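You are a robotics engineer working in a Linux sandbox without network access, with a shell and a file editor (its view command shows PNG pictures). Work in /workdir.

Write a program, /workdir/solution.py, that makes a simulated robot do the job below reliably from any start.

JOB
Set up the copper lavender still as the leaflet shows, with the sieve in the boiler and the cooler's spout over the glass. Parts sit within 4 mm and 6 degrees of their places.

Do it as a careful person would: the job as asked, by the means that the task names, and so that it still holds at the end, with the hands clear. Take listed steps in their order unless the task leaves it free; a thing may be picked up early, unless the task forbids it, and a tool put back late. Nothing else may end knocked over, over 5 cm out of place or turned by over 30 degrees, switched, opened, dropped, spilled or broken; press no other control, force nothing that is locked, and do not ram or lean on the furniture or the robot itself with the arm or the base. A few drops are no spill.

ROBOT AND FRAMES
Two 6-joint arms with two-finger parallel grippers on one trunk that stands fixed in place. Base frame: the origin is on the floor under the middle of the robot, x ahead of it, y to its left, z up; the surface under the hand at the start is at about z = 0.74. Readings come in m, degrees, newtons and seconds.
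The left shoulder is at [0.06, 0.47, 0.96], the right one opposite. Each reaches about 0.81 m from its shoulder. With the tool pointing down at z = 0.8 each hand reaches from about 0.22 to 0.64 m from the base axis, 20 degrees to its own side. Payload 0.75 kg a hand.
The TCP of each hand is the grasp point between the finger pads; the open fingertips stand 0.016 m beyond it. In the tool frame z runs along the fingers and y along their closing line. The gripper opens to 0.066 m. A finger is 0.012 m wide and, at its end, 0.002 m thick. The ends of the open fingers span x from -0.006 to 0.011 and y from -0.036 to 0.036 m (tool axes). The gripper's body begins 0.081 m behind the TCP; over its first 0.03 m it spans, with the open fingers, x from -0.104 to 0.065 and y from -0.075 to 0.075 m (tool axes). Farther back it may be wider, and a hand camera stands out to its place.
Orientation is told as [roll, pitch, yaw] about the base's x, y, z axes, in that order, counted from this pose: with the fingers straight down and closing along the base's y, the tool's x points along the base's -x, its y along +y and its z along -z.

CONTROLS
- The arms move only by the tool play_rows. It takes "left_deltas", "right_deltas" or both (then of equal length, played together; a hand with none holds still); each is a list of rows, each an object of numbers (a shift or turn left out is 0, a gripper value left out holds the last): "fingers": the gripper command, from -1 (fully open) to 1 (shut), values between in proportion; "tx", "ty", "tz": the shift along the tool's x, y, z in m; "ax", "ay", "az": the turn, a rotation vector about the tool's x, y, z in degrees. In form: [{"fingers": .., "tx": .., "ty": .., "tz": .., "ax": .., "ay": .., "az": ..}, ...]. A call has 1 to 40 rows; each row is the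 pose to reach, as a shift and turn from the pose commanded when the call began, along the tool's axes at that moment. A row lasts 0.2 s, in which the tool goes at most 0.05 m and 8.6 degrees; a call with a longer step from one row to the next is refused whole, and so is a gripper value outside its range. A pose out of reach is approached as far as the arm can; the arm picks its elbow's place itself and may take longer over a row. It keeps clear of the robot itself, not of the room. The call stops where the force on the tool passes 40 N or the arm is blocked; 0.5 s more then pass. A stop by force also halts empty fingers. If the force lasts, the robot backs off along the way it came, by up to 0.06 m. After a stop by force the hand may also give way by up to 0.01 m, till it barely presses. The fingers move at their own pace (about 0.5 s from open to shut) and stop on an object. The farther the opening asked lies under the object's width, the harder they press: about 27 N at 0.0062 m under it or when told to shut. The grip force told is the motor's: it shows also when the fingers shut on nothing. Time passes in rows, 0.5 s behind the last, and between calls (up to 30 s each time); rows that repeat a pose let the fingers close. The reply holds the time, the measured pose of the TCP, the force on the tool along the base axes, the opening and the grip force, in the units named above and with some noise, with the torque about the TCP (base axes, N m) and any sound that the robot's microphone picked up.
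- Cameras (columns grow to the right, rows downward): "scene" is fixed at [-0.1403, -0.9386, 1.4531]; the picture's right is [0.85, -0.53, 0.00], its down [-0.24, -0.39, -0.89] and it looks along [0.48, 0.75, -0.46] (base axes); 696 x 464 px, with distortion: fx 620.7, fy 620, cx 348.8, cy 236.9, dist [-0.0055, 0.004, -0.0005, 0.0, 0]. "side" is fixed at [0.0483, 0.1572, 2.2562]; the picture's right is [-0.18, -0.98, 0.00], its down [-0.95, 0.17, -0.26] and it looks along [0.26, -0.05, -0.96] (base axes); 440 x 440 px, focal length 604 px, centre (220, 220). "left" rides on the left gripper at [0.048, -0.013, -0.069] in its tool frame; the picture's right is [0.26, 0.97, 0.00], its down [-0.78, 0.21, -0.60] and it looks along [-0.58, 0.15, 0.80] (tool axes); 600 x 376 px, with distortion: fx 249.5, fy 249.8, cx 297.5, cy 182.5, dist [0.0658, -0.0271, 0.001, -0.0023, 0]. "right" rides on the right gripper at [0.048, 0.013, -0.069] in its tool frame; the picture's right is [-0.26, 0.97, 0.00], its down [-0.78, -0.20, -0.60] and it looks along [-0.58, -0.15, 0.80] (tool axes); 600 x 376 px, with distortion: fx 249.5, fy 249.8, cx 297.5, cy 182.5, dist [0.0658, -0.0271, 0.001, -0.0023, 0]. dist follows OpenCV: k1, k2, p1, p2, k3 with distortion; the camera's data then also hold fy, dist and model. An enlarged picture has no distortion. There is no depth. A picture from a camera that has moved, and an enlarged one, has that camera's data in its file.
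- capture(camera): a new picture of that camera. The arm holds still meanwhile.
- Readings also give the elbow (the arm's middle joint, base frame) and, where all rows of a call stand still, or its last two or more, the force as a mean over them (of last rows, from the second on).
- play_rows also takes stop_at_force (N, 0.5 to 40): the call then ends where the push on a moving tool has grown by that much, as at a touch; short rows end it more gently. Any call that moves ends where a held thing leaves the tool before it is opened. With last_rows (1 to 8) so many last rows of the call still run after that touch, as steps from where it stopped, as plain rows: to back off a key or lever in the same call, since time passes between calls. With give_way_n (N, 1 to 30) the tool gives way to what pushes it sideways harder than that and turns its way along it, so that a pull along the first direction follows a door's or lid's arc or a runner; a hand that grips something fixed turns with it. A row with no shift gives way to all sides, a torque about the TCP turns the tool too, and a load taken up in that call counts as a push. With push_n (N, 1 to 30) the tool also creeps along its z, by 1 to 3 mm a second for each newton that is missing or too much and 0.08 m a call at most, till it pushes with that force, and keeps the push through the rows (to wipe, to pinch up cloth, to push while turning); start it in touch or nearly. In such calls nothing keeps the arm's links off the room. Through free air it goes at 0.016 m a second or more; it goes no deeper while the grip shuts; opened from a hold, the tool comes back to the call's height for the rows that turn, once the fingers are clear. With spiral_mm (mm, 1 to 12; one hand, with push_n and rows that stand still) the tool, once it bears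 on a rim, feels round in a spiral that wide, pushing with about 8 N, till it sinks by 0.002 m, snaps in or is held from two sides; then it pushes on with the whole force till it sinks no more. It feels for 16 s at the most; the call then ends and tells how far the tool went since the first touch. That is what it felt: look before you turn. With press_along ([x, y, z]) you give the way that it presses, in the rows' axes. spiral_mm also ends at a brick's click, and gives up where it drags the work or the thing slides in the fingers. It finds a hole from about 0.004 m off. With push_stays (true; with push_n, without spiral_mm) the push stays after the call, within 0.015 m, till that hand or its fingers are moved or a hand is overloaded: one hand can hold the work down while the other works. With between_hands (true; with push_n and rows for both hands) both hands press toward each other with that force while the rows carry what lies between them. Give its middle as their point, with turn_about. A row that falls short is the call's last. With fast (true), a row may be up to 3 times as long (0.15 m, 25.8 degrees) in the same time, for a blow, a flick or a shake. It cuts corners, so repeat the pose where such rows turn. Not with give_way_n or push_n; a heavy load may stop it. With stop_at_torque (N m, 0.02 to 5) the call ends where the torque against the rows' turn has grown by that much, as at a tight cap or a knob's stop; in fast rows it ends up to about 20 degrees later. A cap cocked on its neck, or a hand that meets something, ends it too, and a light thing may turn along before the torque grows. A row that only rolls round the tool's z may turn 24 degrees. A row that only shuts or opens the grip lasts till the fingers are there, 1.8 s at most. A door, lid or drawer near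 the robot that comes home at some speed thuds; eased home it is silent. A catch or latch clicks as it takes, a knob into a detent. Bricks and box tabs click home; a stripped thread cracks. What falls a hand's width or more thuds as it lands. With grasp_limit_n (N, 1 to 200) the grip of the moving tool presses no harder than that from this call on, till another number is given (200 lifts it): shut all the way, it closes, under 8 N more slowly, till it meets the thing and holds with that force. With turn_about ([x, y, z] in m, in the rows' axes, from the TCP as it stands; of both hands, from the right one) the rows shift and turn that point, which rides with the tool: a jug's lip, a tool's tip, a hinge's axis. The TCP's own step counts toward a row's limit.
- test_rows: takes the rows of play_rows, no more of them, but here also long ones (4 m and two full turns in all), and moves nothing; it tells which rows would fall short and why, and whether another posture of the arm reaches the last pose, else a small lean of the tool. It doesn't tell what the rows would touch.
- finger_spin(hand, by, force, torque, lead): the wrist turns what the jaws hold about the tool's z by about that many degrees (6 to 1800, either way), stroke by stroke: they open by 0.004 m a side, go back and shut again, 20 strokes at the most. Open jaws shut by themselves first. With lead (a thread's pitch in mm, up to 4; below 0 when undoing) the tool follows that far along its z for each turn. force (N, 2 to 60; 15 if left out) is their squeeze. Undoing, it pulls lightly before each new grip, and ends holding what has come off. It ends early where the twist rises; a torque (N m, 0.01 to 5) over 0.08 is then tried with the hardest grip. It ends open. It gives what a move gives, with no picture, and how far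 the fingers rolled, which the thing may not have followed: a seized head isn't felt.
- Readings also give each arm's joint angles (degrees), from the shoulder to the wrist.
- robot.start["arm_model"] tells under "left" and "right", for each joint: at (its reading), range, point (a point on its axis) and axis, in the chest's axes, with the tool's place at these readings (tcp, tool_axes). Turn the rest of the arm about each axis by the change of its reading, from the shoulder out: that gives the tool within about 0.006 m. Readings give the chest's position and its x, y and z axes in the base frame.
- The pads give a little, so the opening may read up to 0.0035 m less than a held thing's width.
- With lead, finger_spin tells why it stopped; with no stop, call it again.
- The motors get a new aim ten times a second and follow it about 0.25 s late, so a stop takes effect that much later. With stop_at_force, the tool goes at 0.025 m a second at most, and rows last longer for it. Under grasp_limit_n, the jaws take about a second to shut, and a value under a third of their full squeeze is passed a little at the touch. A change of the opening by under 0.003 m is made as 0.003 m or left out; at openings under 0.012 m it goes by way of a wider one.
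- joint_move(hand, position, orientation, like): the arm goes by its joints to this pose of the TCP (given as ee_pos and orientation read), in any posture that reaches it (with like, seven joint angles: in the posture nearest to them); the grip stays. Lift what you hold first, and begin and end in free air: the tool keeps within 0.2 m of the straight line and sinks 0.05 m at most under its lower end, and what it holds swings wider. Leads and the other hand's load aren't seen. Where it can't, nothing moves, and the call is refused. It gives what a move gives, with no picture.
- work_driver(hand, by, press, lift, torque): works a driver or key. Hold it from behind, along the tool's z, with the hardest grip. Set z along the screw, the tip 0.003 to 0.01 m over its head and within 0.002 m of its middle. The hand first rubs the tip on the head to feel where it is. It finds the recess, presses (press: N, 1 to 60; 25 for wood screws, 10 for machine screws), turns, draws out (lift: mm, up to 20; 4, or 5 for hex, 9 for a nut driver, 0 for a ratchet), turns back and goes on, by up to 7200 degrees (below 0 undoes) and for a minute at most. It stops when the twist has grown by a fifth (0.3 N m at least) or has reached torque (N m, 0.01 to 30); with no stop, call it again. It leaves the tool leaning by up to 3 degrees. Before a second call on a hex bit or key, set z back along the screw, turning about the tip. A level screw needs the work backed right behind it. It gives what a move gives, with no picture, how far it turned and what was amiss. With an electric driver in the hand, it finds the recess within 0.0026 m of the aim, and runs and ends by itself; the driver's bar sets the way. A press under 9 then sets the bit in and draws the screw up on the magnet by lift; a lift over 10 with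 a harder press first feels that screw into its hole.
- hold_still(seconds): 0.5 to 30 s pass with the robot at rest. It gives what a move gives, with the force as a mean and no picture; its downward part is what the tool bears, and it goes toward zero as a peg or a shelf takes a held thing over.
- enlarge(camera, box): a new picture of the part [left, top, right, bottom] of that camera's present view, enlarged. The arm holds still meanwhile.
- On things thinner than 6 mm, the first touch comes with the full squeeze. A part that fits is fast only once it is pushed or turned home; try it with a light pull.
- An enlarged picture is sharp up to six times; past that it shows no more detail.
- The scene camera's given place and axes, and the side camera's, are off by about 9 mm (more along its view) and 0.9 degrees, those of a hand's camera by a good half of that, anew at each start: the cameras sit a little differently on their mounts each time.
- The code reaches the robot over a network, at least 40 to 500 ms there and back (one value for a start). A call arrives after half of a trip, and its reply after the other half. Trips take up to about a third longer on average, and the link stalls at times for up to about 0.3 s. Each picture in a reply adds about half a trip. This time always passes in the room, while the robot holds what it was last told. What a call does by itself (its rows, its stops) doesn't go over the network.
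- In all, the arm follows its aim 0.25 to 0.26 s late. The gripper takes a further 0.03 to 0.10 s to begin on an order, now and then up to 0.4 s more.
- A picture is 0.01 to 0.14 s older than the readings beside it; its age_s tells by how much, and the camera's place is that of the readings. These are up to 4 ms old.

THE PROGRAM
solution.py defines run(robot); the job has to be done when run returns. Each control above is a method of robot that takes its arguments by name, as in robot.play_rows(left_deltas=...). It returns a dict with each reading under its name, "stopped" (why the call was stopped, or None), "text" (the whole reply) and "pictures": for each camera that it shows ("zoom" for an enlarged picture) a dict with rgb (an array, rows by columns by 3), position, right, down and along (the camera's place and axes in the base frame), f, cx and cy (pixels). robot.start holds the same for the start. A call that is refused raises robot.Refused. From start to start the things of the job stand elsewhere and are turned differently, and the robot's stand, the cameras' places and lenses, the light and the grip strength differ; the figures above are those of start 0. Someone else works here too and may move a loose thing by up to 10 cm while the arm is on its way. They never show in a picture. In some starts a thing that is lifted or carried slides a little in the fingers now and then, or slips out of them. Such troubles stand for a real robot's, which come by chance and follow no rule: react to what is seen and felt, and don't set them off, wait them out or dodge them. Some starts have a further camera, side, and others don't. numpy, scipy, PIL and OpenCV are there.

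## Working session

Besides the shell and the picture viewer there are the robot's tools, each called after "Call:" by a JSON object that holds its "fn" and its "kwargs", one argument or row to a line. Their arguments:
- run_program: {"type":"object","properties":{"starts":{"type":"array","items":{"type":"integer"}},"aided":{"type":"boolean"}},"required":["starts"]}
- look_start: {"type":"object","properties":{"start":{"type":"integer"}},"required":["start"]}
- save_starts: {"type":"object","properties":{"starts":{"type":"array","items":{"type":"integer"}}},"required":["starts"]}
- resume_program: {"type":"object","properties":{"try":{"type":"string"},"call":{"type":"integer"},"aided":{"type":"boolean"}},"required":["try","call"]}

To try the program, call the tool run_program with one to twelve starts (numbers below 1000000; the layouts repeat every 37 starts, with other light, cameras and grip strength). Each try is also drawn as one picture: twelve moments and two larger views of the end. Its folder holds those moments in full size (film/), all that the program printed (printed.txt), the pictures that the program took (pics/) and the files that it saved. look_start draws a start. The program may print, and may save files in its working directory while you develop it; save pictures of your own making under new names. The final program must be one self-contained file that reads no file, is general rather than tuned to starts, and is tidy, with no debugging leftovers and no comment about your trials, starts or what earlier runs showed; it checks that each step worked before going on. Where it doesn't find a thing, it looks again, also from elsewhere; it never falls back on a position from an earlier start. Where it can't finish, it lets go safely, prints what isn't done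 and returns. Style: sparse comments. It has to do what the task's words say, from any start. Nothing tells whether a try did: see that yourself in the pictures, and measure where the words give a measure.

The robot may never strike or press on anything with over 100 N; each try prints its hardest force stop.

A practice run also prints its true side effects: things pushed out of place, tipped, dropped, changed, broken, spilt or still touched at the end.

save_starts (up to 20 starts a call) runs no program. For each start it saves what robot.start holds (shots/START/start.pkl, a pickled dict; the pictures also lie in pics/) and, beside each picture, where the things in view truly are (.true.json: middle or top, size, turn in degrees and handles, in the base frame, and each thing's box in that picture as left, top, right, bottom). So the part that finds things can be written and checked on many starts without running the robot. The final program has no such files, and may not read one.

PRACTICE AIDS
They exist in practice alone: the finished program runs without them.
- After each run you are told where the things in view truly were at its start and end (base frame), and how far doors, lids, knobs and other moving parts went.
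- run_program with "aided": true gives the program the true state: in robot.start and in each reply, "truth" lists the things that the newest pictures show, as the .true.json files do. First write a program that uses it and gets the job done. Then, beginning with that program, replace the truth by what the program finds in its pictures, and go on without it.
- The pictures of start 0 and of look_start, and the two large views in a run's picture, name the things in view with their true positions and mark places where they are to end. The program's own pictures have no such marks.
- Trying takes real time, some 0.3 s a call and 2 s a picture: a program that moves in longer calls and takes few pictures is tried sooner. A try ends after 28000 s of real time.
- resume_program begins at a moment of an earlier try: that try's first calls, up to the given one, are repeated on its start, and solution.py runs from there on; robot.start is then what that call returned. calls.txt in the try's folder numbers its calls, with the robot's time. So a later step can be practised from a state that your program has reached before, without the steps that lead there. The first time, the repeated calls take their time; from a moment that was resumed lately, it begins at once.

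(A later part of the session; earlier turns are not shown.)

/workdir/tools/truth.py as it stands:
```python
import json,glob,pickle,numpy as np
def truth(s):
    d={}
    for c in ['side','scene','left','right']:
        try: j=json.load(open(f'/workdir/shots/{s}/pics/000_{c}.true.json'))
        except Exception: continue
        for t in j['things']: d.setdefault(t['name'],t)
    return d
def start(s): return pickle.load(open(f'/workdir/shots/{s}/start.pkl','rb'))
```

View /workdir/view/a.png

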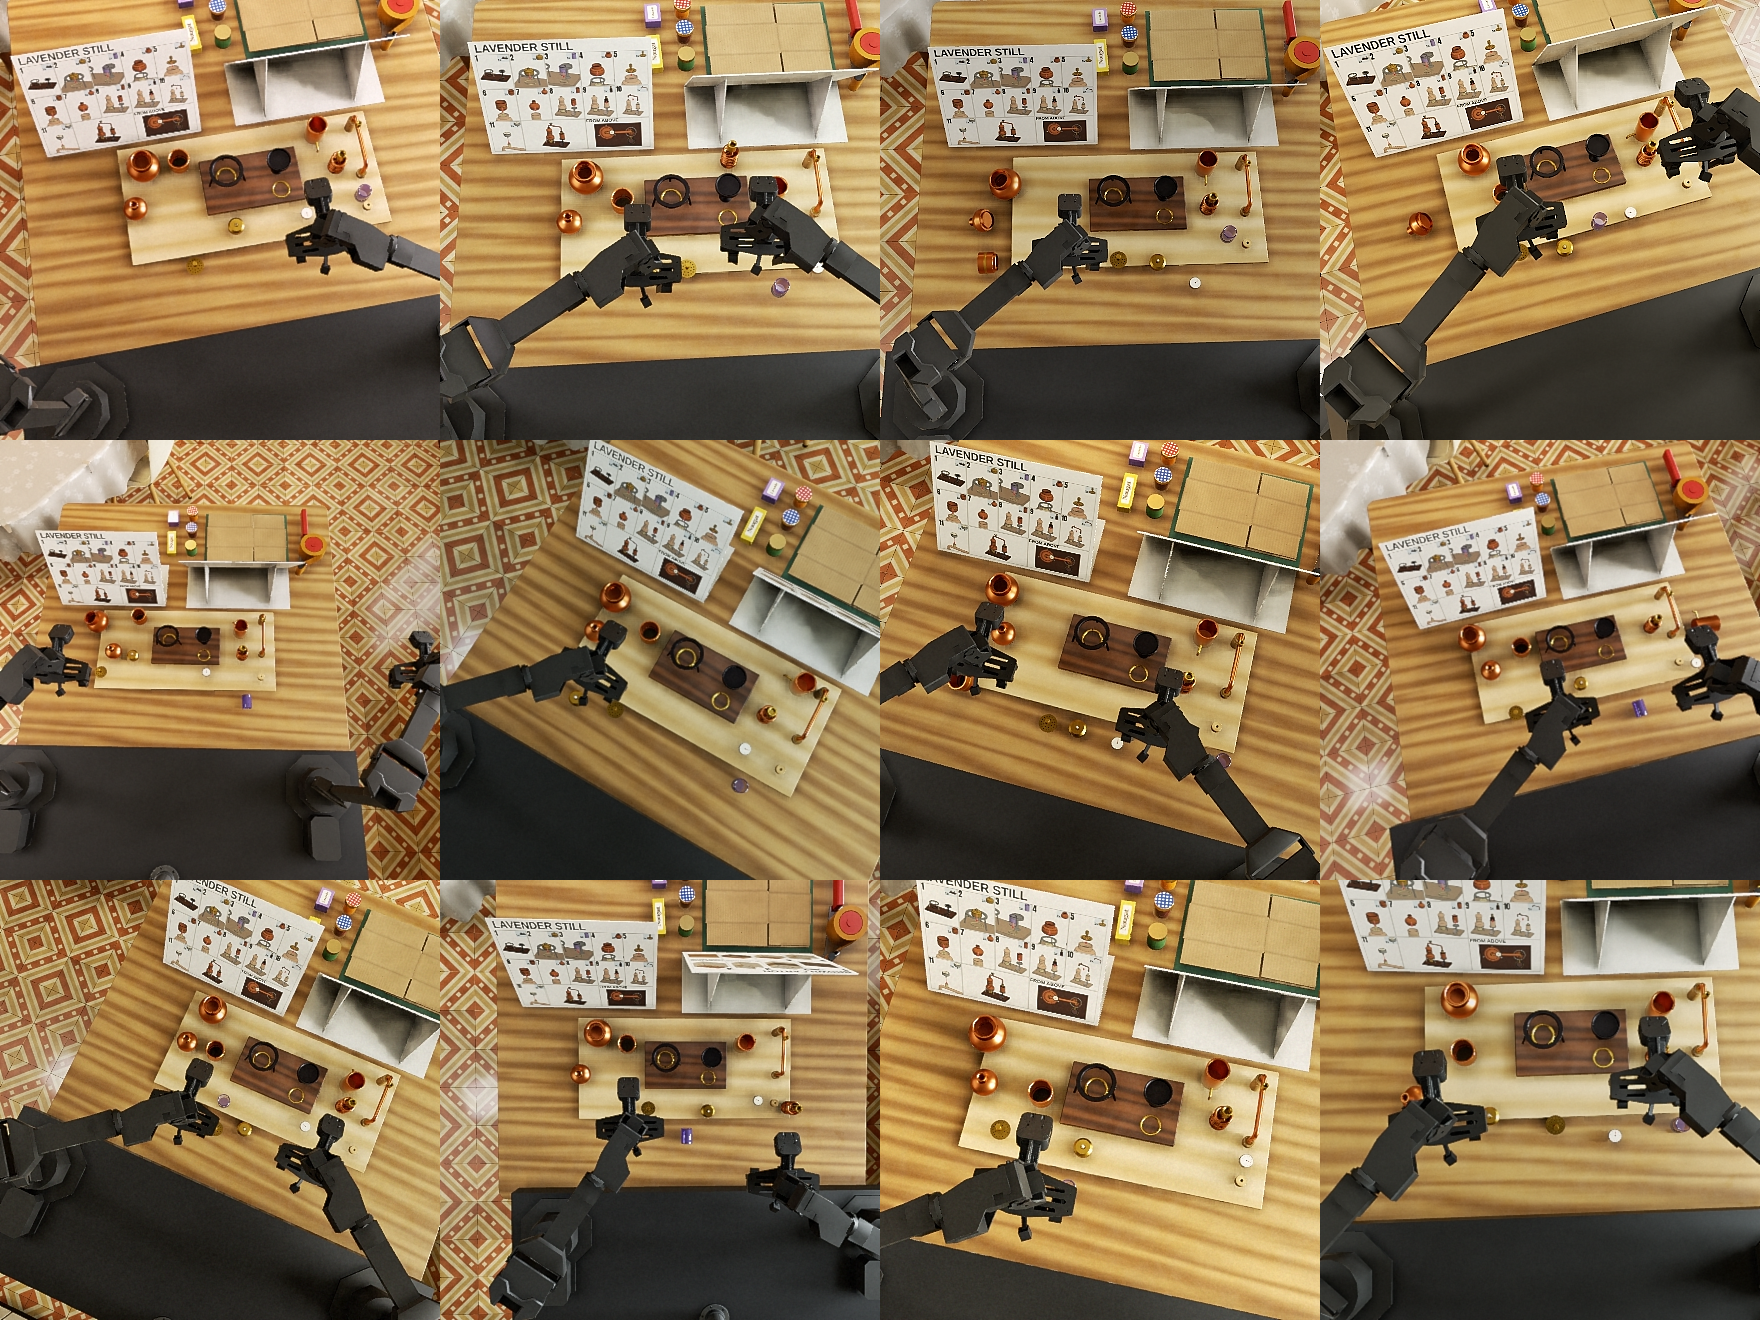

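```bash
cd /workdir; python3 - <<'E'
import sys; sys.path.insert(0,'/workdir/tools')
from truth import *
names=["spirit burner","boiler","sieve","column","onion head","cooler","cooling coil","swan neck","thermometer","collecting glass","still stand"]
print(names)
for s in range(40):
    d=truth(s)
    if 'still stand' in d: b=d['still stand']['centre']; yw=d['still stand']['yaw']
    else: b=[0,d['swan neck']['centre'][1]+0.29]; yw=0
    r=f'{s:2d} {b[0]:.2f},{b[1]:+.2f},{yw:.0f}|'
    for n in names[:-1]:
        if n in d:
            t=d[n]; r+=f' {t["centre"][0]*1000:.0f},{(t["centre"][1]-b[1])*1000:.0f}'+(f' T{t["tilt"]}' if t['tilt']>1 else '')+'|'
        else: r+=' -|'
    print(r, set(d)-set(names)-{'lavender still board'} or '')
E
cat > solution.py <<'E'
def run(robot):
    r = robot.enlarge(camera="side", box=[20,20,210,165])
    r = robot.enlarge(camera="side", box=[20,40,110,120])
    r = robot.enlarge(camera="side", box=[110,30,200,110])
    r = robot.enlarge(camera="side", box=[35,95,125,165])
    r = robot.enlarge(camera="side", box=[115,85,205,155])
    r = robot.enlarge(camera="side", box=[195,135,305,225])
    r = robot.enlarge(camera="scene", box=[330,90,490,230])
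    r = robot.enlarge(camera="scene", box=[330,220,470,330])
    r = robot.enlarge(camera="scene", box=[420,265,560,390])
    r = robot.enlarge(camera="scene", box=[290,195,400,300])
    print(r["text"]); print({k:(v if k!='rgb' else v.shape) for k,v in r["pictures"]["zoom"].items()})
    print(dir(robot))
E
```

```text
['spirit burner', 'boiler', 'sieve', 'column', 'onion head', 'cooler', 'cooling coil', 'swan neck', 'thermometer', 'collecting glass', 'still stand']
 0 0.56,-0.02,-90| 444,63| 645,275| 363,184| 640,180| 532,311| 647,-190| 562,-228| 598,-290| 443,-121| 470,-276| 
 1 0.56,-0.07,-90| 379,126 T34| 645,275| 401,37| 574,185| 528,316| 568,-199| 683,-89| 598,-290| 386,-273| 340,-178| 
 2 0.56,-0.02,-90| 395,-45| 624,360 T17| 407,57| 405,398 T90| 522,423 T121| 647,-190| 545,-190| 598,-290| 337,-139| 462,-235| 
 3 0.56,-0.12,-90| 363,79| 655,243| 377,192 T26| 534,193| 519,424 T120| 614,-212| 539,-201| 598,-290| 400,-108| 399,-22| 
 4 0.00,-0.02,0| 516,202| 652,355 T19| 452,320| 671,188| 530,275| 631,-200| 525,-214| 597,-290| 451,-81| 347,-232 T90| 
 5 0.56,-0.02,-90| 343,268| 634,317| 367,164| 590,183| 524,314| 661,-222| 545,-190| 598,-290| 440,-181| 353,-212| 
 6 0.56,-0.02,-90| 351,41| 647,325| 347,116| 393,349 T21| 534,286| 646,-206| 523,-187| 597,-290| 339,-62| 359,-313| 
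 7 0.56,-0.02,-90| 442,31| 656,325| 401,242| 590,183| 542,288| 547,-403 T90| 569,-232| 597,-290| 422,-328| 330,-124 T91| 
 8 0.56,-0.02,-90| 368,31| 664,263| 336,111| 547,203| 541,293| 629,-202| 548,-211| 598,-290| 445,-128| 418,119| 
 9 0.56,+0.08,-90| 415,-70| 658,275| 423,119| 624,184| 531,329| 631,-190| 425,-330| 597,-290| 448,-228| 336,-4 T90| 
10 0.56,-0.02,-90| 441,66| 656,338| 445,256| 539,183| 540,315| 647,-190| 565,-219| 597,-290| 483,-288| 345,78| 
11 0.56,-0.02,-90| 396,191| 667,254| 368,44 T18| 541,246| 439,361 T22| 640,-206| 521,-190| 598,-290| 342,-88| 362,-237| 
12 0.56,+0.03,-90| 357,214| 645,275| 400,114| 590,183| 537,335| 635,-222| 543,-224| 597,-290| 442,42| 439,-106| 
13 0.56,-0.02,-90| 373,18 T23| 655,280| 368,295 T18| 548,223| 526,335| 633,-221| 545,-190| 597,-290| 470,-254| 447,-23| 
14 0.56,-0.02,-90| 371,145 T21| 632,305| 449,179| 640,174| 428,360 T23| 647,-190| 545,-238| 597,-290| 378,6| 358,-162| 
15 0.56,-0.12,-90| 367,273| 666,247| 439,94| 548,239| 467,337| 603,-212| 693,-73| 597,-290| 331,-219 T180| 472,-225| 
16 0.56,-0.12,-90| 366,238 T18| 645,275| 376,126 T24| 540,184| 493,362 T21| 648,-202| 689,-46| 597,-290| 385,-244| 430,-108| 
17 0.56,-0.02,-90| 368,136 T19| 635,324| 440,5| 631,199| 530,275| 647,-190| 534,-387 T90| 597,-290| 347,-133| 346,-43| 
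18 0.61,-0.07,-90| 464,-69| 680,336| 442,275| 673,230| 580,275| 688,-222| 590,-220| 647,-290| 522,-214| 499,105| 
19 0.56,-0.02,-90| 347,-50| 376,345 T20| 438,88| 590,183| 569,318| 647,-190| 552,-234| 597,-290| 354,-264| 433,-249| 
20 0.56,-0.07,-90| 450,221| 655,331| 344,296| 553,176| 503,338| 613,-231| 419,-395 T90| 597,-290| 335,7| 425,-84| 
21 0.56,-0.02,-90| 428,-119| 645,275| 403,214| 590,183| 535,259| 647,-190| 542,-393 T90| 598,-290| 383,-253| 401,-34| 
22 0.56,+0.03,-90| 367,324| 655,358 T18| 407,95| 640,180| 530,275| 647,-190| 542,-222| 598,-290| 415,22| 445,-67| 
23 0.56,-0.02,-90| 376,-103 T26| 639,309| 366,261| 640,183| 532,207| 625,-208| 545,-190| 597,-290| 419,-317| 462,-219| 
24 0.56,-0.02,-90| 399,141| 645,275| 400,282| 638,175| 530,275| 653,-238| 407,-391 T90| 597,-290| 492,-204| 423,-10| 
25 0.56,-0.02,-90| 441,188| 636,317| 416,42| 543,181| 527,336| 665,-203| 541,-396 T90| 598,-290| 457,-142| 403,-56| 
26 0.56,-0.02,-90| 420,282| 638,355 T19| 345,242| 615,234| 530,275| 688,-102| 573,-220| 597,-290| 484,-204| 439,-42| 
27 0.56,-0.07,-90| 411,138| 645,275| 429,-21| 542,245| 525,415 T121| 534,-187| 526,-396 T90| 597,-290| 366,-103 T90| 438,-227| 
28 0.56,-0.02,-90| 378,72 T31| 666,249| 353,282| 566,180| 530,275| 661,-218| 528,-186| 598,-290| 472,-271| 331,1 T90| 
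29 0.56,-0.02,-90| 350,171| 555,317| 399,86| 590,183| 663,181| 678,-167| 567,-183| 597,-290| 356,-105| 413,21| 
30 0.56,-0.02,-90| 394,-29| 664,283| 399,147| 590,183| 477,418 T120| 647,-190| 566,-230| 597,-290| 373,-165| 355,41| 
31 0.56,-0.02,-90| 371,140 T21| 639,320| 451,313| 642,200| 528,185| 630,-211| 545,-190| 597,-290| 332,-299 T180| 349,3| 
32 0.56,+0.08,-90| 432,64| 581,326| 367,49| 651,182| 375,348 T18| 577,-197| 550,-388 T90| 597,-290| 402,-214| 406,-77| 
33 0.56,+0.03,-90| 428,4| 645,275| 373,136 T21| 642,183| 521,292| 640,-196| 520,-229| 597,-290| 405,-127| 361,-199| 
34 0.00,-0.12,0| 505,219| 694,318| 414,299| 640,183| 533,334| 669,-191| 595,-190| 647,-290| 473,-12| 449,-75| 
35 0.61,-0.07,-90| 563,230| 695,275| 490,-9| 640,183| 583,325| 702,-204| 595,-228| 647,-290| 505,-314| 456,-142| 
36 0.56,-0.22,-90| 365,79| 645,275| 363,304| 590,183| 451,338| 667,-216| 682,10| 598,-290| 442,-80| 329,-269 T90| 
37 0.56,-0.02,-90| 444,63| 645,275| 363,184| 640,180| 532,311| 647,-190| 562,-228| 597,-290| 443,-121| 470,-276| 
38 0.56,-0.07,-90| 379,126 T34| 645,275| 401,37| 574,185| 528,316| 568,-200| 683,-89| 597,-290| 386,-273| 340,-178| 
39 0.56,-0.02,-90| 395,-45| 624,360 T17| 407,57| 405,398 T90| 522,423 T121| 647,-190| 545,-190| 598,-290| 337,-139| 462,-235| 
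```

Call:
{"fn": "run_program", "kwargs": {
  "starts": [0],
  "aided": true
}}

```text
start 0: the program ran to its end; ended at 1 s after 10 calls; force stops 0; side effects: none; picture: runs/003_start0/film.png
truly, at the start (base frame, m): spirit burner middle [0.444, 0.043, 0.769], turned -78.0 degrees; boiler middle [0.645, 0.255, 0.784], turned -90.0 degrees; sieve middle [0.363, 0.164, 0.757], turned -142.0 degrees; column middle [0.64, 0.16, 0.775], turned 109.0 degrees; onion head middle [0.532, 0.291, 0.782], turned 179.0 degrees; cooler middle [0.647, -0.21, 0.788], turned -90.0 degrees; cooling coil middle [0.562, -0.248, 0.799], turned 35.0 degrees; swan neck middle [0.598, -0.31, 0.802], turned -180.0 degrees; thermometer middle [0.443, -0.141, 0.765], turned -46.0 degrees; collecting glass middle [0.47, -0.296, 0.776], turned -168.0 degrees; still stand middle [0.56, -0.02, 0.795], turned -90.0 degrees; lavender still board middle [0.55, -0.02, 0.772], turned -90.0 degrees
truly, at the end (base frame, m): spirit burner middle [0.444, 0.043, 0.769], turned -78.0 degrees; boiler middle [0.645, 0.255, 0.784], turned -90.0 degrees; sieve middle [0.363, 0.164, 0.757], turned -142.0 degrees; column middle [0.64, 0.16, 0.775], turned 109.0 degrees; onion head middle [0.532, 0.291, 0.782], turned 179.0 degrees; cooler middle [0.647, -0.21, 0.788], turned -90.0 degrees; cooling coil middle [0.562, -0.248, 0.799], turned 35.0 degrees; swan neck middle [0.598, -0.31, 0.802], turned -180.0 degrees; thermometer middle [0.443, -0.141, 0.765], turned -46.0 degrees; collecting glass middle [0.47, -0.296, 0.776], turned -168.0 degrees; still stand middle [0.56, -0.02, 0.795], turned -90.0 degrees; lavender still board middle [0.55, -0.02, 0.772], turned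 -90.0 degrees
4.37 times; it has an f, cx and cy of its own
{'position': array([-0.1403, -0.9386,  1.4531]), 'right': array([ 0.8457, -0.5336,  0.    ]), 'down': array([-0.2429, -0.385 , -0.8904]), 'along': array([ 0.4751,  0.753 , -0.4552]), 'f': 2715.2, 'cx': 364.5, 'cy': 183.3, 'age_s': 0.098, 'rgb': (460, 696, 3)}
['Refused', '__class__', '__copy__', '__deepcopy__', '__delattr__', '__dict__', '__dir__', '__doc__', '__eq__', '__firstlineno__', '__format__', '__ge__', '__getattr__', '__getattribute__', '__getstate__', '__gt__', '__hash__', '__init__', '__init_subclass__', '__le__', '__lt__', '__module__', '__ne__', '__new__', '__reduce__', '__reduce_ex__', '__repr__', '__setattr__', '__sizeof__', '__static_attributes__', '__str__', '__subclasshook__', '__weakref__', '_answer', '_n', 'start']
```

```bash
cd /workdir; ls -R runs/003_start0 | head -70; cat runs/003_start0/calls.txt
```

```text
runs/003_start0:
calls.txt
film
film.png
pics
printed.txt
solution.py

runs/003_start0/film:
00_0s.png
01_0s.png
02_0s.png
03_0s.png
04_0s.png
05_0s.png
06_1s.png
07_1s.png
08_1s.png
09_1s.png
10_1s.png
11_1s.png

runs/003_start0/pics:
000_left.json
000_left.png
000_right.json
000_right.png
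000_scene.json
000_scene.png
000_side.json
000_side.png
001_zoom.json
001_zoom.png
002_zoom.json
002_zoom.png
003_zoom.json
003_zoom.png
004_zoom.json
004_zoom.png
005_zoom.json
005_zoom.png
006_zoom.json
006_zoom.png
007_zoom.json
007_zoom.png
008_zoom.json
008_zoom.png
009_zoom.json
009_zoom.png
010_zoom.json
010_zoom.png
1 0.1 s enlarge
2 0.2 s enlarge
3 0.3 s enlarge
4 0.5 s enlarge
5 0.6 s enlarge
6 0.7 s enlarge
7 0.8 s enlarge
8 1.0 s enlarge
9 1.1 s enlarge
10 1.2 s enlarge
```

```bash
cd /workdir; cat > tools/mont.py <<'E'
import sys
from PIL import Image
def mont(files,out,cols=2,scale=1.0):
    ims=[f if isinstance(f,Image.Image) else (Image.open(f).convert('RGB') if isinstance(f,str) else Image.fromarray(f)) for f in files]
    if scale!=1: ims=[i.resize((int(i.width*scale),int(i.height*scale)),Image.LANCZOS) for i in ims]
    w=max(i.width for i in ims); h=max(i.height for i in ims)
    W=Image.new('RGB',(w*cols,h*((len(ims)+cols-1)//cols)))
    for k,i in enumerate(ims): W.paste(i,((k%cols)*w,(k//cols)*h))
    W.save(out)
if __name__=='__main__':
    mont(sys.argv[4:],sys.argv[1],int(sys.argv[2]),float(sys.argv[3]))
E
python3 tools/mont.py view/a.png 2 1.8 runs/003_start0/pics/00{2,3,4,5}_zoom.png;  python3 tools/mont.py view/b.png 2 1.2 runs/003_start0/pics/0{07,08,09,10}_zoom.png
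```

```text
(no output)
```

View /workdir/view/a.png

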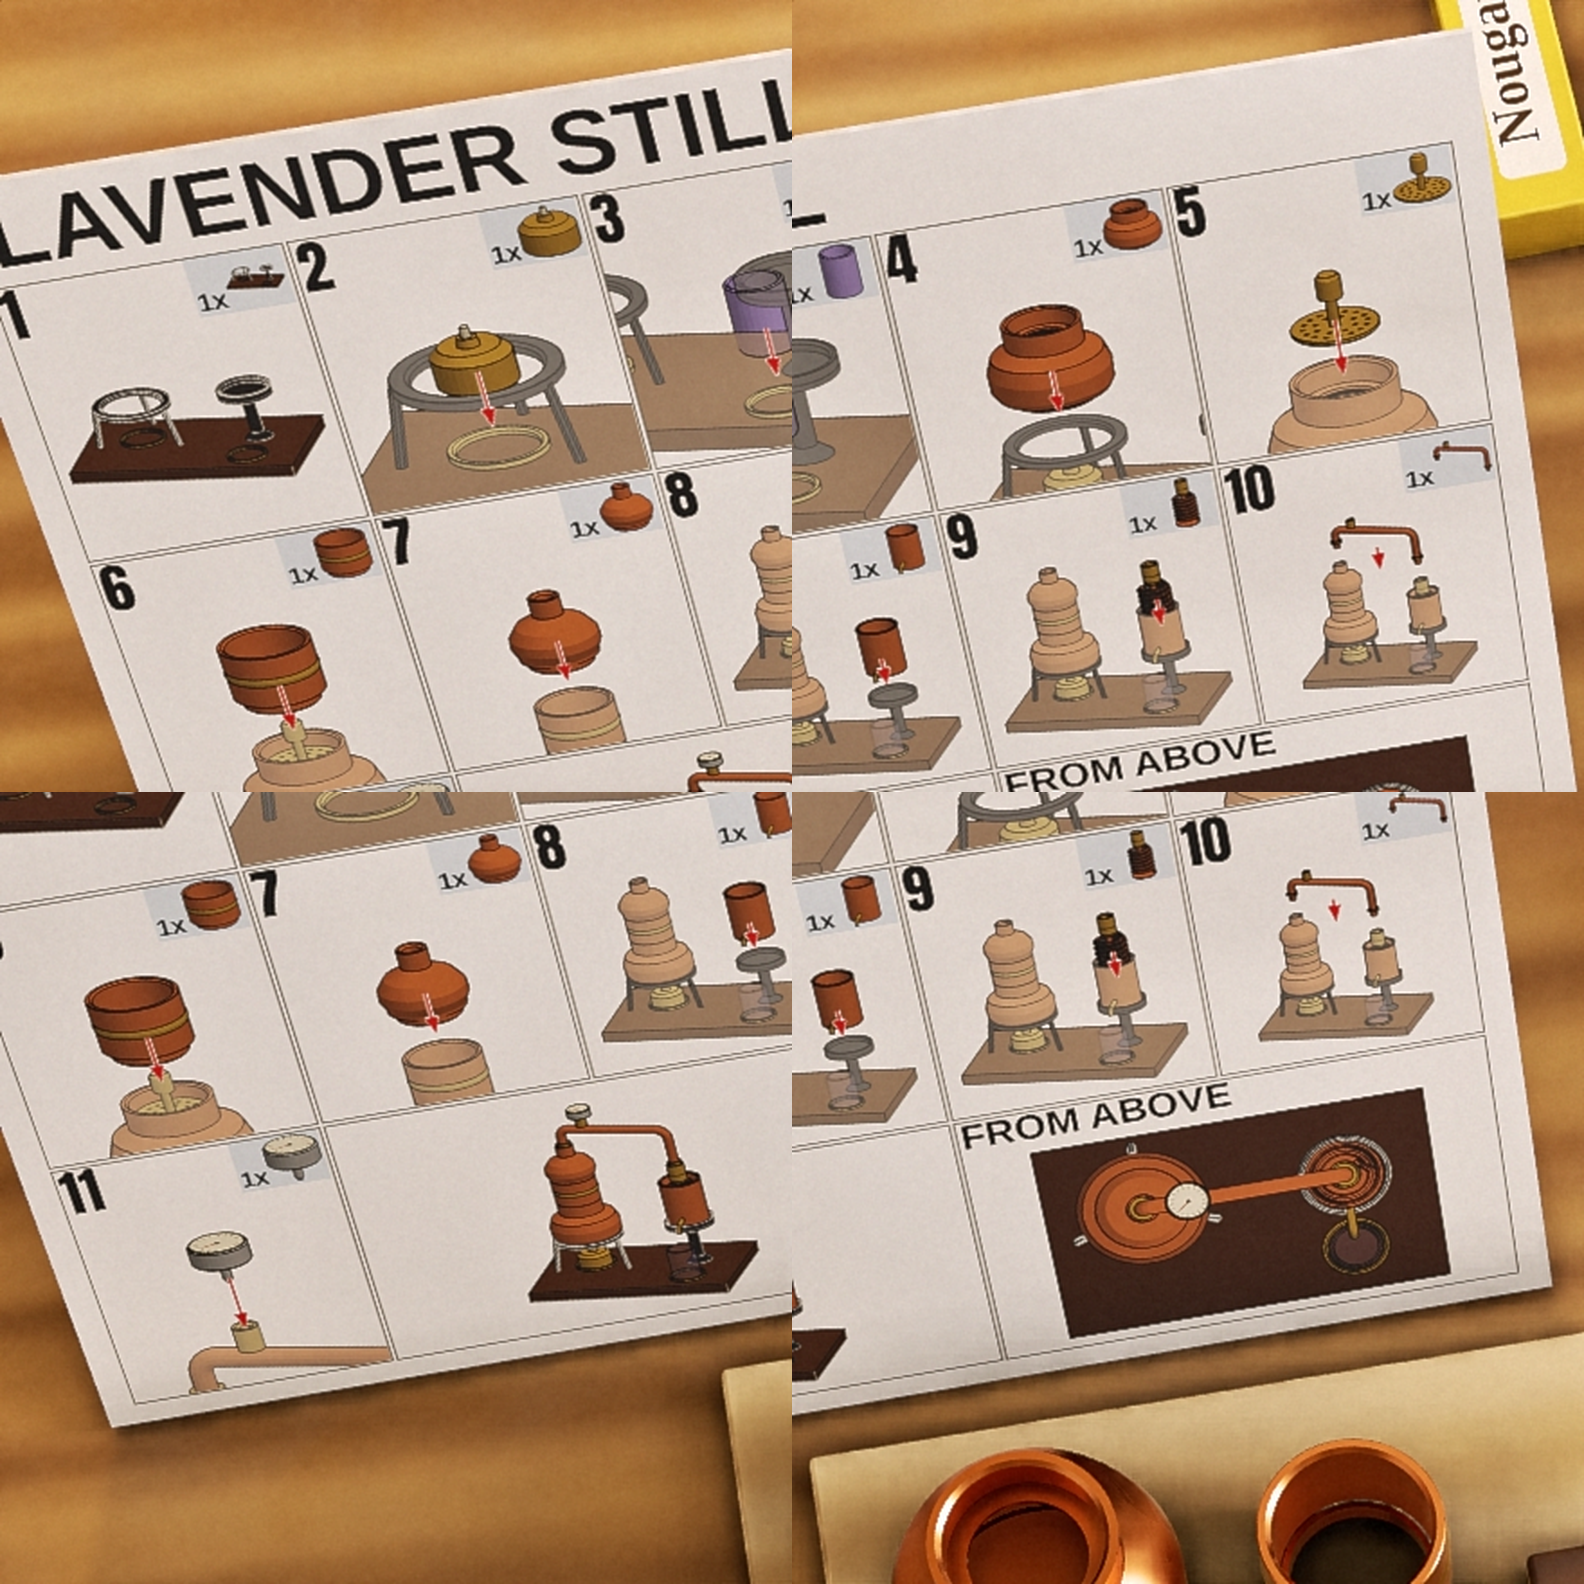

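View /workdir/view/b.png

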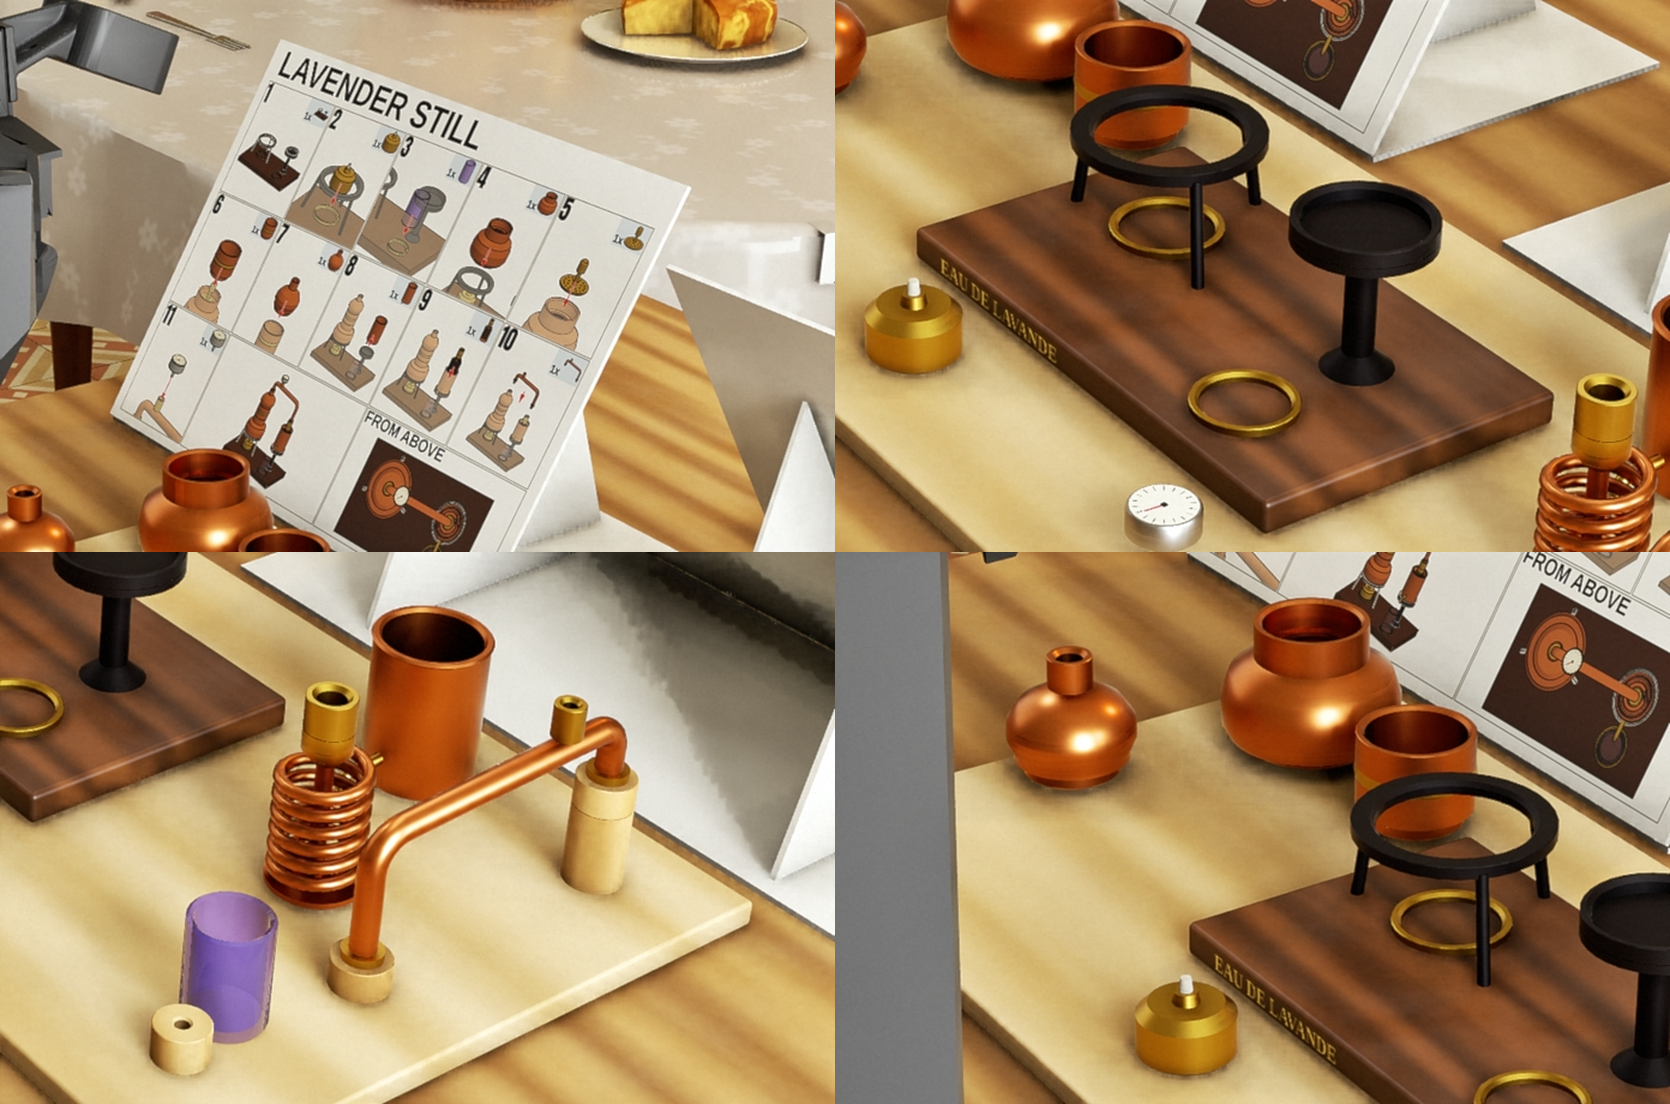

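```bash
cd /workdir; which gcc g++ cc clang; pip list 2>/dev/null | head -50; lscpu | grep -E "Model name|Flags" | cut -c1-600; df -h /workdir | tail -1
python3 - <<'E'
import sys; sys.path.insert(0,'/workdir/tools')
from truth import *
from mont import mont
sz={}
for s in range(40):
    for n,t in truth(s).items(): sz.setdefault(n,set()).add(tuple(t['size']))
print(sz)
mont([start(s)['pictures']['scene']['rgb'] for s in range(1,17)],'view/a.png',4,0.62)
E
```

```text
/dev/vda        252G  1.6G   80G   2% /
{'spirit burner': {(0.042, 0.042, 0.034)}, 'boiler': {(0.088, 0.088, 0.064)}, 'sieve': {(0.046, 0.046, 0.034)}, 'column': {(0.056, 0.055, 0.046)}, 'onion head': {(0.063, 0.061, 0.06)}, 'cooler': {(0.053, 0.078, 0.072)}, 'cooling coil': {(0.043, 0.043, 0.094)}, 'swan neck': {(0.153, 0.018, 0.096)}, 'thermometer': {(0.03, 0.03, 0.026)}, 'collecting glass': {(0.036, 0.036, 0.048)}, 'still stand': {(0.26, 0.15, 0.087)}, 'lavender still board': {(0.68, 0.32, 0.064)}}which: no gcc in (/usr/local/sbin:/usr/local/bin:/usr/sbin:/usr/bin:/sbin:/bin)
which: no g++ in (/usr/local/sbin:/usr/local/bin:/usr/sbin:/usr/bin:/sbin:/bin)
which: no cc in (/usr/local/sbin:/usr/local/bin:/usr/sbin:/usr/bin:/sbin:/bin)
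which: no clang in (/usr/local/sbin:/usr/local/bin:/usr/sbin:/usr/bin:/sbin:/bin)
bash: lscpu: command not found
```

View /workdir/view/a.png

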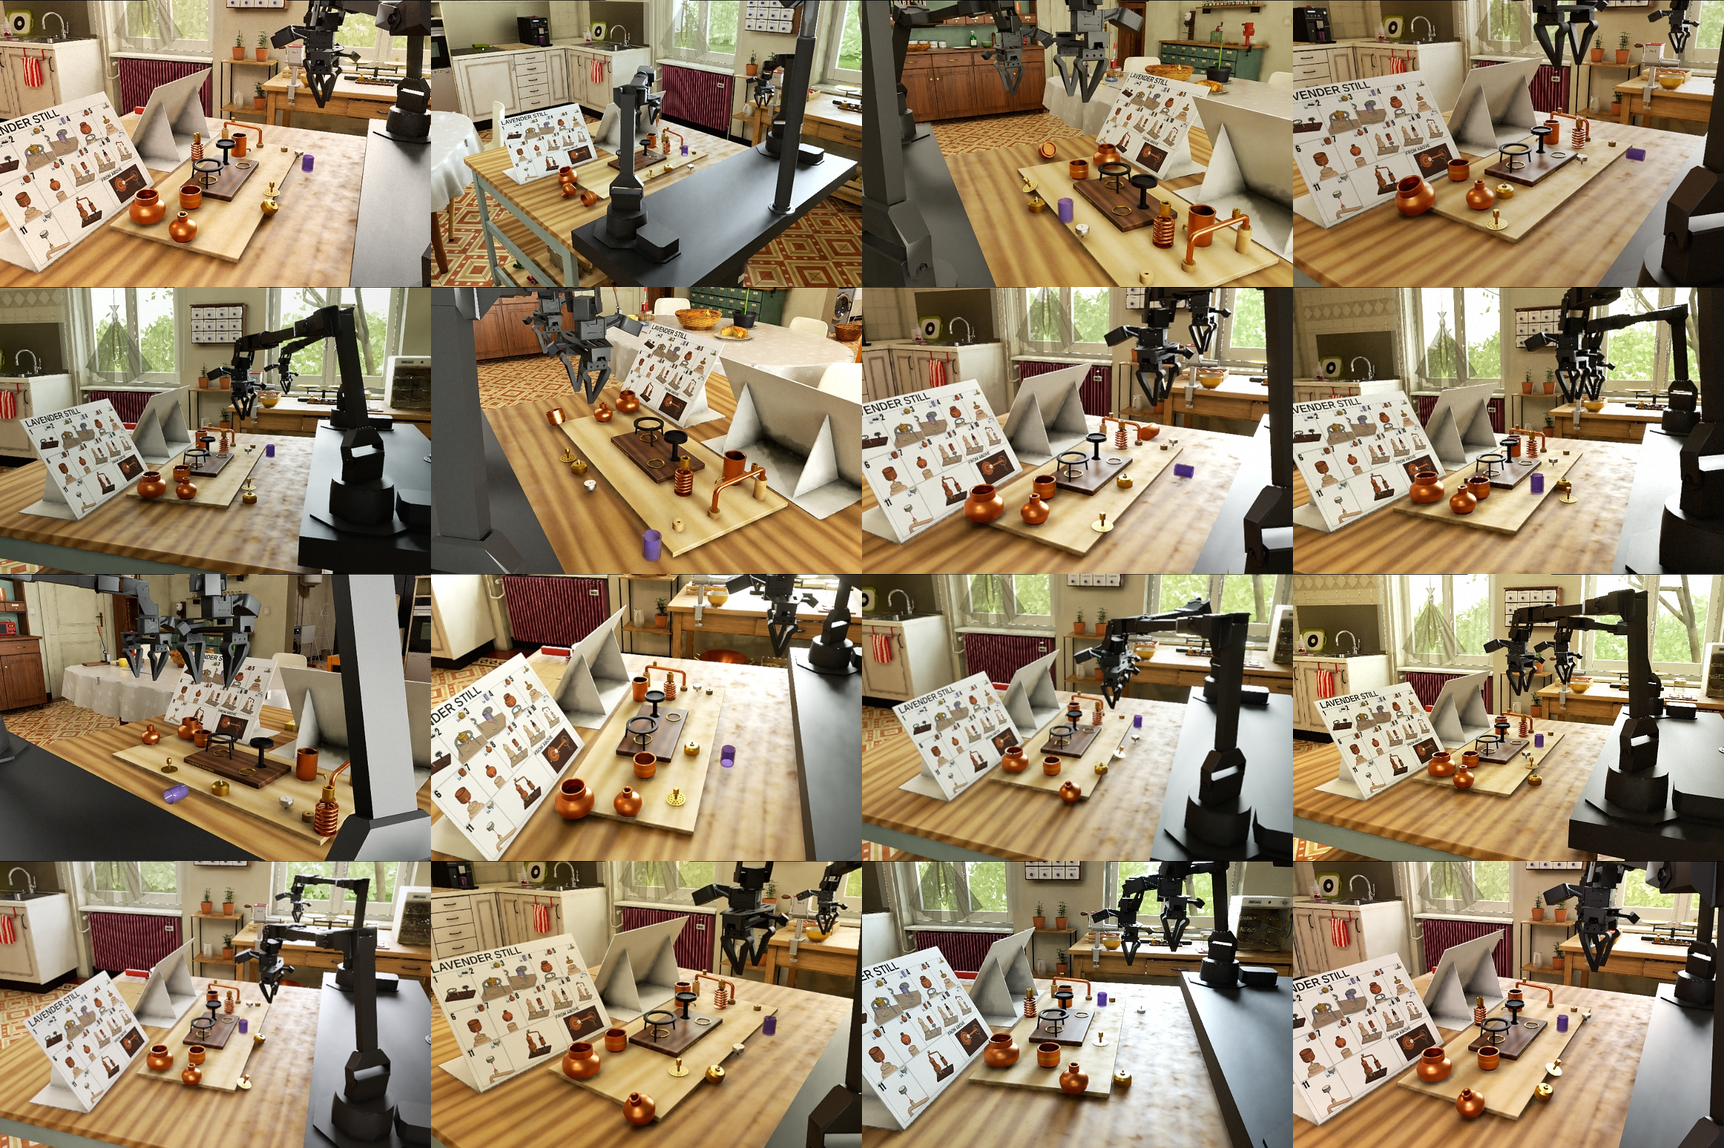

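```bash
cd /workdir; cat > tools/head0.py <<'E'
import pickle, time
import numpy as np
from scipy.spatial.transform import Rotation as Ro
np.set_printoptions(precision=4,suppress=True,linewidth=150)
DOWN=np.diag([-1.,1,-1])
def rot(v): return Ro.from_rotvec(v).as_matrix()
def tool(az,tilt,spin=0):
    return Ro.from_euler('ZYZ',[az,-tilt,spin],degrees=True).as_matrix()@DOWN
def rpy(R): return Ro.from_matrix(R@DOWN).as_euler('xyz',degrees=True).tolist()
def pose(r,h): return np.array(r[h+'_ee_pos']),Ro.from_euler('xyz',r[h+'_orientation'],degrees=True).as_matrix()@DOWN
LOG=[]
class Rec:
    def __init__(s,r): s.r=r; s.start=r.start; s.Refused=r.Refused; LOG.append(('start',{},r.start))
    def __getattr__(s,n):
        def f(**k):
            t=time.time()
            out=getattr(s.r,n)(**k); LOG.append((n,k,out)); out['wall']=time.time()-t
            return out
        return f
def save(): pickle.dump(LOG,open('log.pkl','wb'))
E
cat tools/head0.py > solution.py; cat >> solution.py <<'E'
def run(robot):
    robot=Rec(robot)
    try:
        t=time.time()
        r=robot.joint_move(hand='left',position=[0.40,0.22,0.98],orientation=rpy(tool(-35,10)))
        print(r['text'],r['wall'],list(r['pictures']))
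        r=robot.capture(camera='left'); print(r['text'],r['wall'],list(r['pictures']))
        r=robot.play_rows(left_deltas=[{'tz':0.02},{'tz':0.04}]); print(r['text'],r['wall'],list(r['pictures']))
        r=robot.test_rows(left_deltas=[{'tz':0.02},{'tz':0.4,'tx':-0.4}]); print(r['text'],r['wall'],list(r['pictures']))
        r=robot.hold_still(seconds=1); print(r['text'],r['wall'],list(r['pictures']))
        for k in range(1,8):
            r=robot.play_rows(left_deltas=[{'ty':0.001}]); print(r['t'],r['left_ee_pos'],r['left_orientation'],r['left_contact_force'],r['wall'],list(r['pictures']))
        for k in range(1,8):
            r=robot.play_rows(left_deltas=[{'ty':-0.001}]); print(r['t'],r['left_ee_pos'],r['left_orientation'],r['left_contact_force'],r['wall'],list(r['pictures']))
        r=robot.enlarge(camera='left',box=[150,20,450,208]); print(r['text'],r['wall'],list(r['pictures']))
        r=robot.joint_move(hand='left',position=[0.50,0.10,0.92],orientation=rpy(tool(-40,35)))
        print(r['text'],r['wall'],list(r['pictures']))
        r=robot.capture(camera='left')
        r=robot.capture(camera='scene')
        r=robot.joint_move(hand='left',position=[0.50,0.10,0.92],orientation=rpy(tool(-40,35,170)))
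        print(r['text'],r['wall'],list(r['pictures']))
        r=robot.capture(camera='left')
        r=robot.capture(camera='scene')
        print(time.time()-t)
    finally: save()
E
```

```text
(no output)
```

Call:
{"fn": "run_program", "kwargs": {
  "starts": [0]
}}

```text
start 0: the program ran to its end; ended at 21 s after 26 calls; force stops 0; side effects: none; picture: runs/004_start0/film.png
truly, at the start (base frame, m): spirit burner middle [0.444, 0.043, 0.769], turned -78.0 degrees; boiler middle [0.645, 0.255, 0.784], turned -90.0 degrees; sieve middle [0.363, 0.164, 0.757], turned -142.0 degrees; column middle [0.64, 0.16, 0.775], turned 109.0 degrees; onion head middle [0.532, 0.291, 0.782], turned 179.0 degrees; cooler middle [0.647, -0.21, 0.788], turned -90.0 degrees; cooling coil middle [0.562, -0.248, 0.799], turned 35.0 degrees; swan neck middle [0.598, -0.31, 0.802], turned -180.0 degrees; thermometer middle [0.443, -0.141, 0.765], turned -46.0 degrees; collecting glass middle [0.47, -0.296, 0.776], turned -168.0 degrees; still stand middle [0.56, -0.02, 0.795], turned -90.0 degrees; lavender still board middle [0.55, -0.02, 0.772], turned -90.0 degrees
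truly, at the end (base frame, m): spirit burner middle [0.444, 0.043, 0.769], turned -78.0 degrees; boiler middle [0.645, 0.255, 0.784], turned -90.0 degrees; sieve middle [0.363, 0.164, 0.757], turned -142.0 degrees; column middle [0.64, 0.16, 0.775], turned 109.0 degrees; onion head middle [0.532, 0.291, 0.782], turned 179.0 degrees; cooler middle [0.647, -0.21, 0.788], turned -90.0 degrees; cooling coil middle [0.562, -0.248, 0.799], turned 35.0 degrees; swan neck middle [0.598, -0.31, 0.802], turned -180.0 degrees; thermometer middle [0.443, -0.141, 0.765], turned -46.0 degrees; collecting glass middle [0.47, -0.296, 0.776], turned -168.0 degrees; still stand middle [0.56, -0.02, 0.795], turned -90.0 degrees; lavender still board middle [0.55, -0.02, 0.772], turned -90.0 degrees; lavender still leaflet middle [0.824, 0.297, 0.873], turned -90.0 degrees
 []
8.2 [0.4065, 0.2185, 0.9378] [0.0, -9.4, -34.9] [0.5, -0.2, 1.4] 0.5598878860473633 []
9.0 [0.4072, 0.2198, 0.9375] [0.1, -9.4, -34.9] [-0.4, 0.0, 1.1] 0.5650415420532227 []
9.8 [0.4078, 0.2209, 0.9373] [0.1, -9.4, -34.9] [0.3, -0.2, 1.1] 0.5602521896362305 []
10.6 [0.4084, 0.2219, 0.9371] [0.1, -9.3, -35.0] [1.4, -1.0, 1.5] 0.5606577396392822 []
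11.4 [0.4085, 0.2223, 0.937] [0.1, -9.3, -34.9] [1.1, -0.6, 0.0] 0.8393459320068359 []
12.2 [0.4082, 0.222, 0.9368] [0.1, -9.3, -34.9] [-0.7, 0.5, 0.2] 0.5667047500610352 []
13.0 [0.408, 0.2217, 0.9368] [0.1, -9.3, -34.9] [-0.2, 0.7, 0.4] 0.6050901412963867 []
13.8 [0.4073, 0.2209, 0.9366] [0.0, -9.3, -34.9] [-0.5, 1.3, -0.3] 0.5753371715545654 []
14.6 [0.4063, 0.2195, 0.9367] [0.0, -9.2, -34.9] [-0.9, 0.5, 1.2] 0.5492062568664551 []
15.3 [0.4056, 0.2187, 0.9365] [0.0, -9.2, -34.9] [-0.4, 0.6, 0.6] 0.5690164566040039 []
16.1 [0.4051, 0.2181, 0.9364] [0.0, -9.2, -34.9] [-1.1, 0.6, 0.4] 0.5541322231292725 []
2.04 times; it has an f, cx and cy of its own 0.6961333751678467 ['zoom']
t: 17.6
left_ee_pos: [0.4954, 0.1048, 0.9097]
left_orientation: [-0.1, -33.1, -39.7]
left_contact_force: [-2.7, 2.8, 0.4]
left_torque: [0.07, 0.07, 0.02]
left_gripper_width: 0.066
left_grasp_force: 0.1
left_joint angles: [40.0, 26.4, 0.0, 88.3, 0.0, 32.2, 0.2]
left_elbow: [0.203, 0.3502, 1.202]
right_ee_pos: [0.2743, -0.0888, 1.0813]
right_orientation: [-0.8, 0.5, 0.2]
right_contact_force: [-1.7, 0.3, 0.9]
right_torque: [0.03, -0.01, 0.01]
right_gripper_width: 0.066
right_grasp_force: 0.1
right_joint angles: [60.6, 17.1, 0.0, 63.0, 0.0, 100.8, 60.4]
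right_elbow: [0.131, -0.3439, 1.2291]
chest position: [-0.0, -0.0001, 0.9598]
chest axes: [[1.0, 0.0, 0.0], [0.0, 1.0, 0.0], [0.0, 0.0, 1.0]] 0.9832825660705566 []
t: 20.8
left_ee_pos: [0.4969, 0.1025, 0.9108]
left_orientation: [-6.5, 33.3, 128.0]
left_contact_force: [-2.1, 1.2, 0.1]
left_torque: [0.06, 0.09, 0.02]
left_gripper_width: 0.066
left_grasp_force: 0.0
left_joint angles: [40.0, 26.5, 0.0, 88.2, 0.1, 31.4, 169.9]
left_elbow: [0.203, 0.3502, 1.202]
right_ee_pos: [0.2743, -0.0887, 1.0813]
right_orientation: [-0.8, 0.5, 0.2]
right_contact_force: [-0.5, 0.5, 0.3]
right_torque: [0.01, 0.01, 0.01]
right_gripper_width: 0.066
right_grasp_force: 0.0
right_joint angles: [60.6, 17.1, 0.0, 63.0, 0.0, 100.9, 60.4]
right_elbow: [0.131, -0.3439, 1.2291]
chest position: [-0.0, -0.0001, 0.9598]
chest axes: [[1.0, 0.0, 0.0], [0.0, 1.0, 0.0], [0.0, 0.0, 1.0]] 2.1646523475646973 []
19.046790599822998
```

```bash
cd /workdir; ls runs; ls runs/*4_start0 runs/*4_start0/pics
```

```text
003_start0
004_start0
runs/004_start0:
calls.txt
film
film.png
log.pkl
pics
printed.txt
solution.py

runs/004_start0/pics:
000_left.json
000_left.png
000_right.json
000_right.png
000_scene.json
000_scene.png
000_side.json
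000_side.png
002_left.json
002_left.png
023_zoom.json
023_zoom.png
025_left.json
025_left.png
026_scene.json
026_scene.png
028_left.json
028_left.png
029_scene.json
029_scene.png
```

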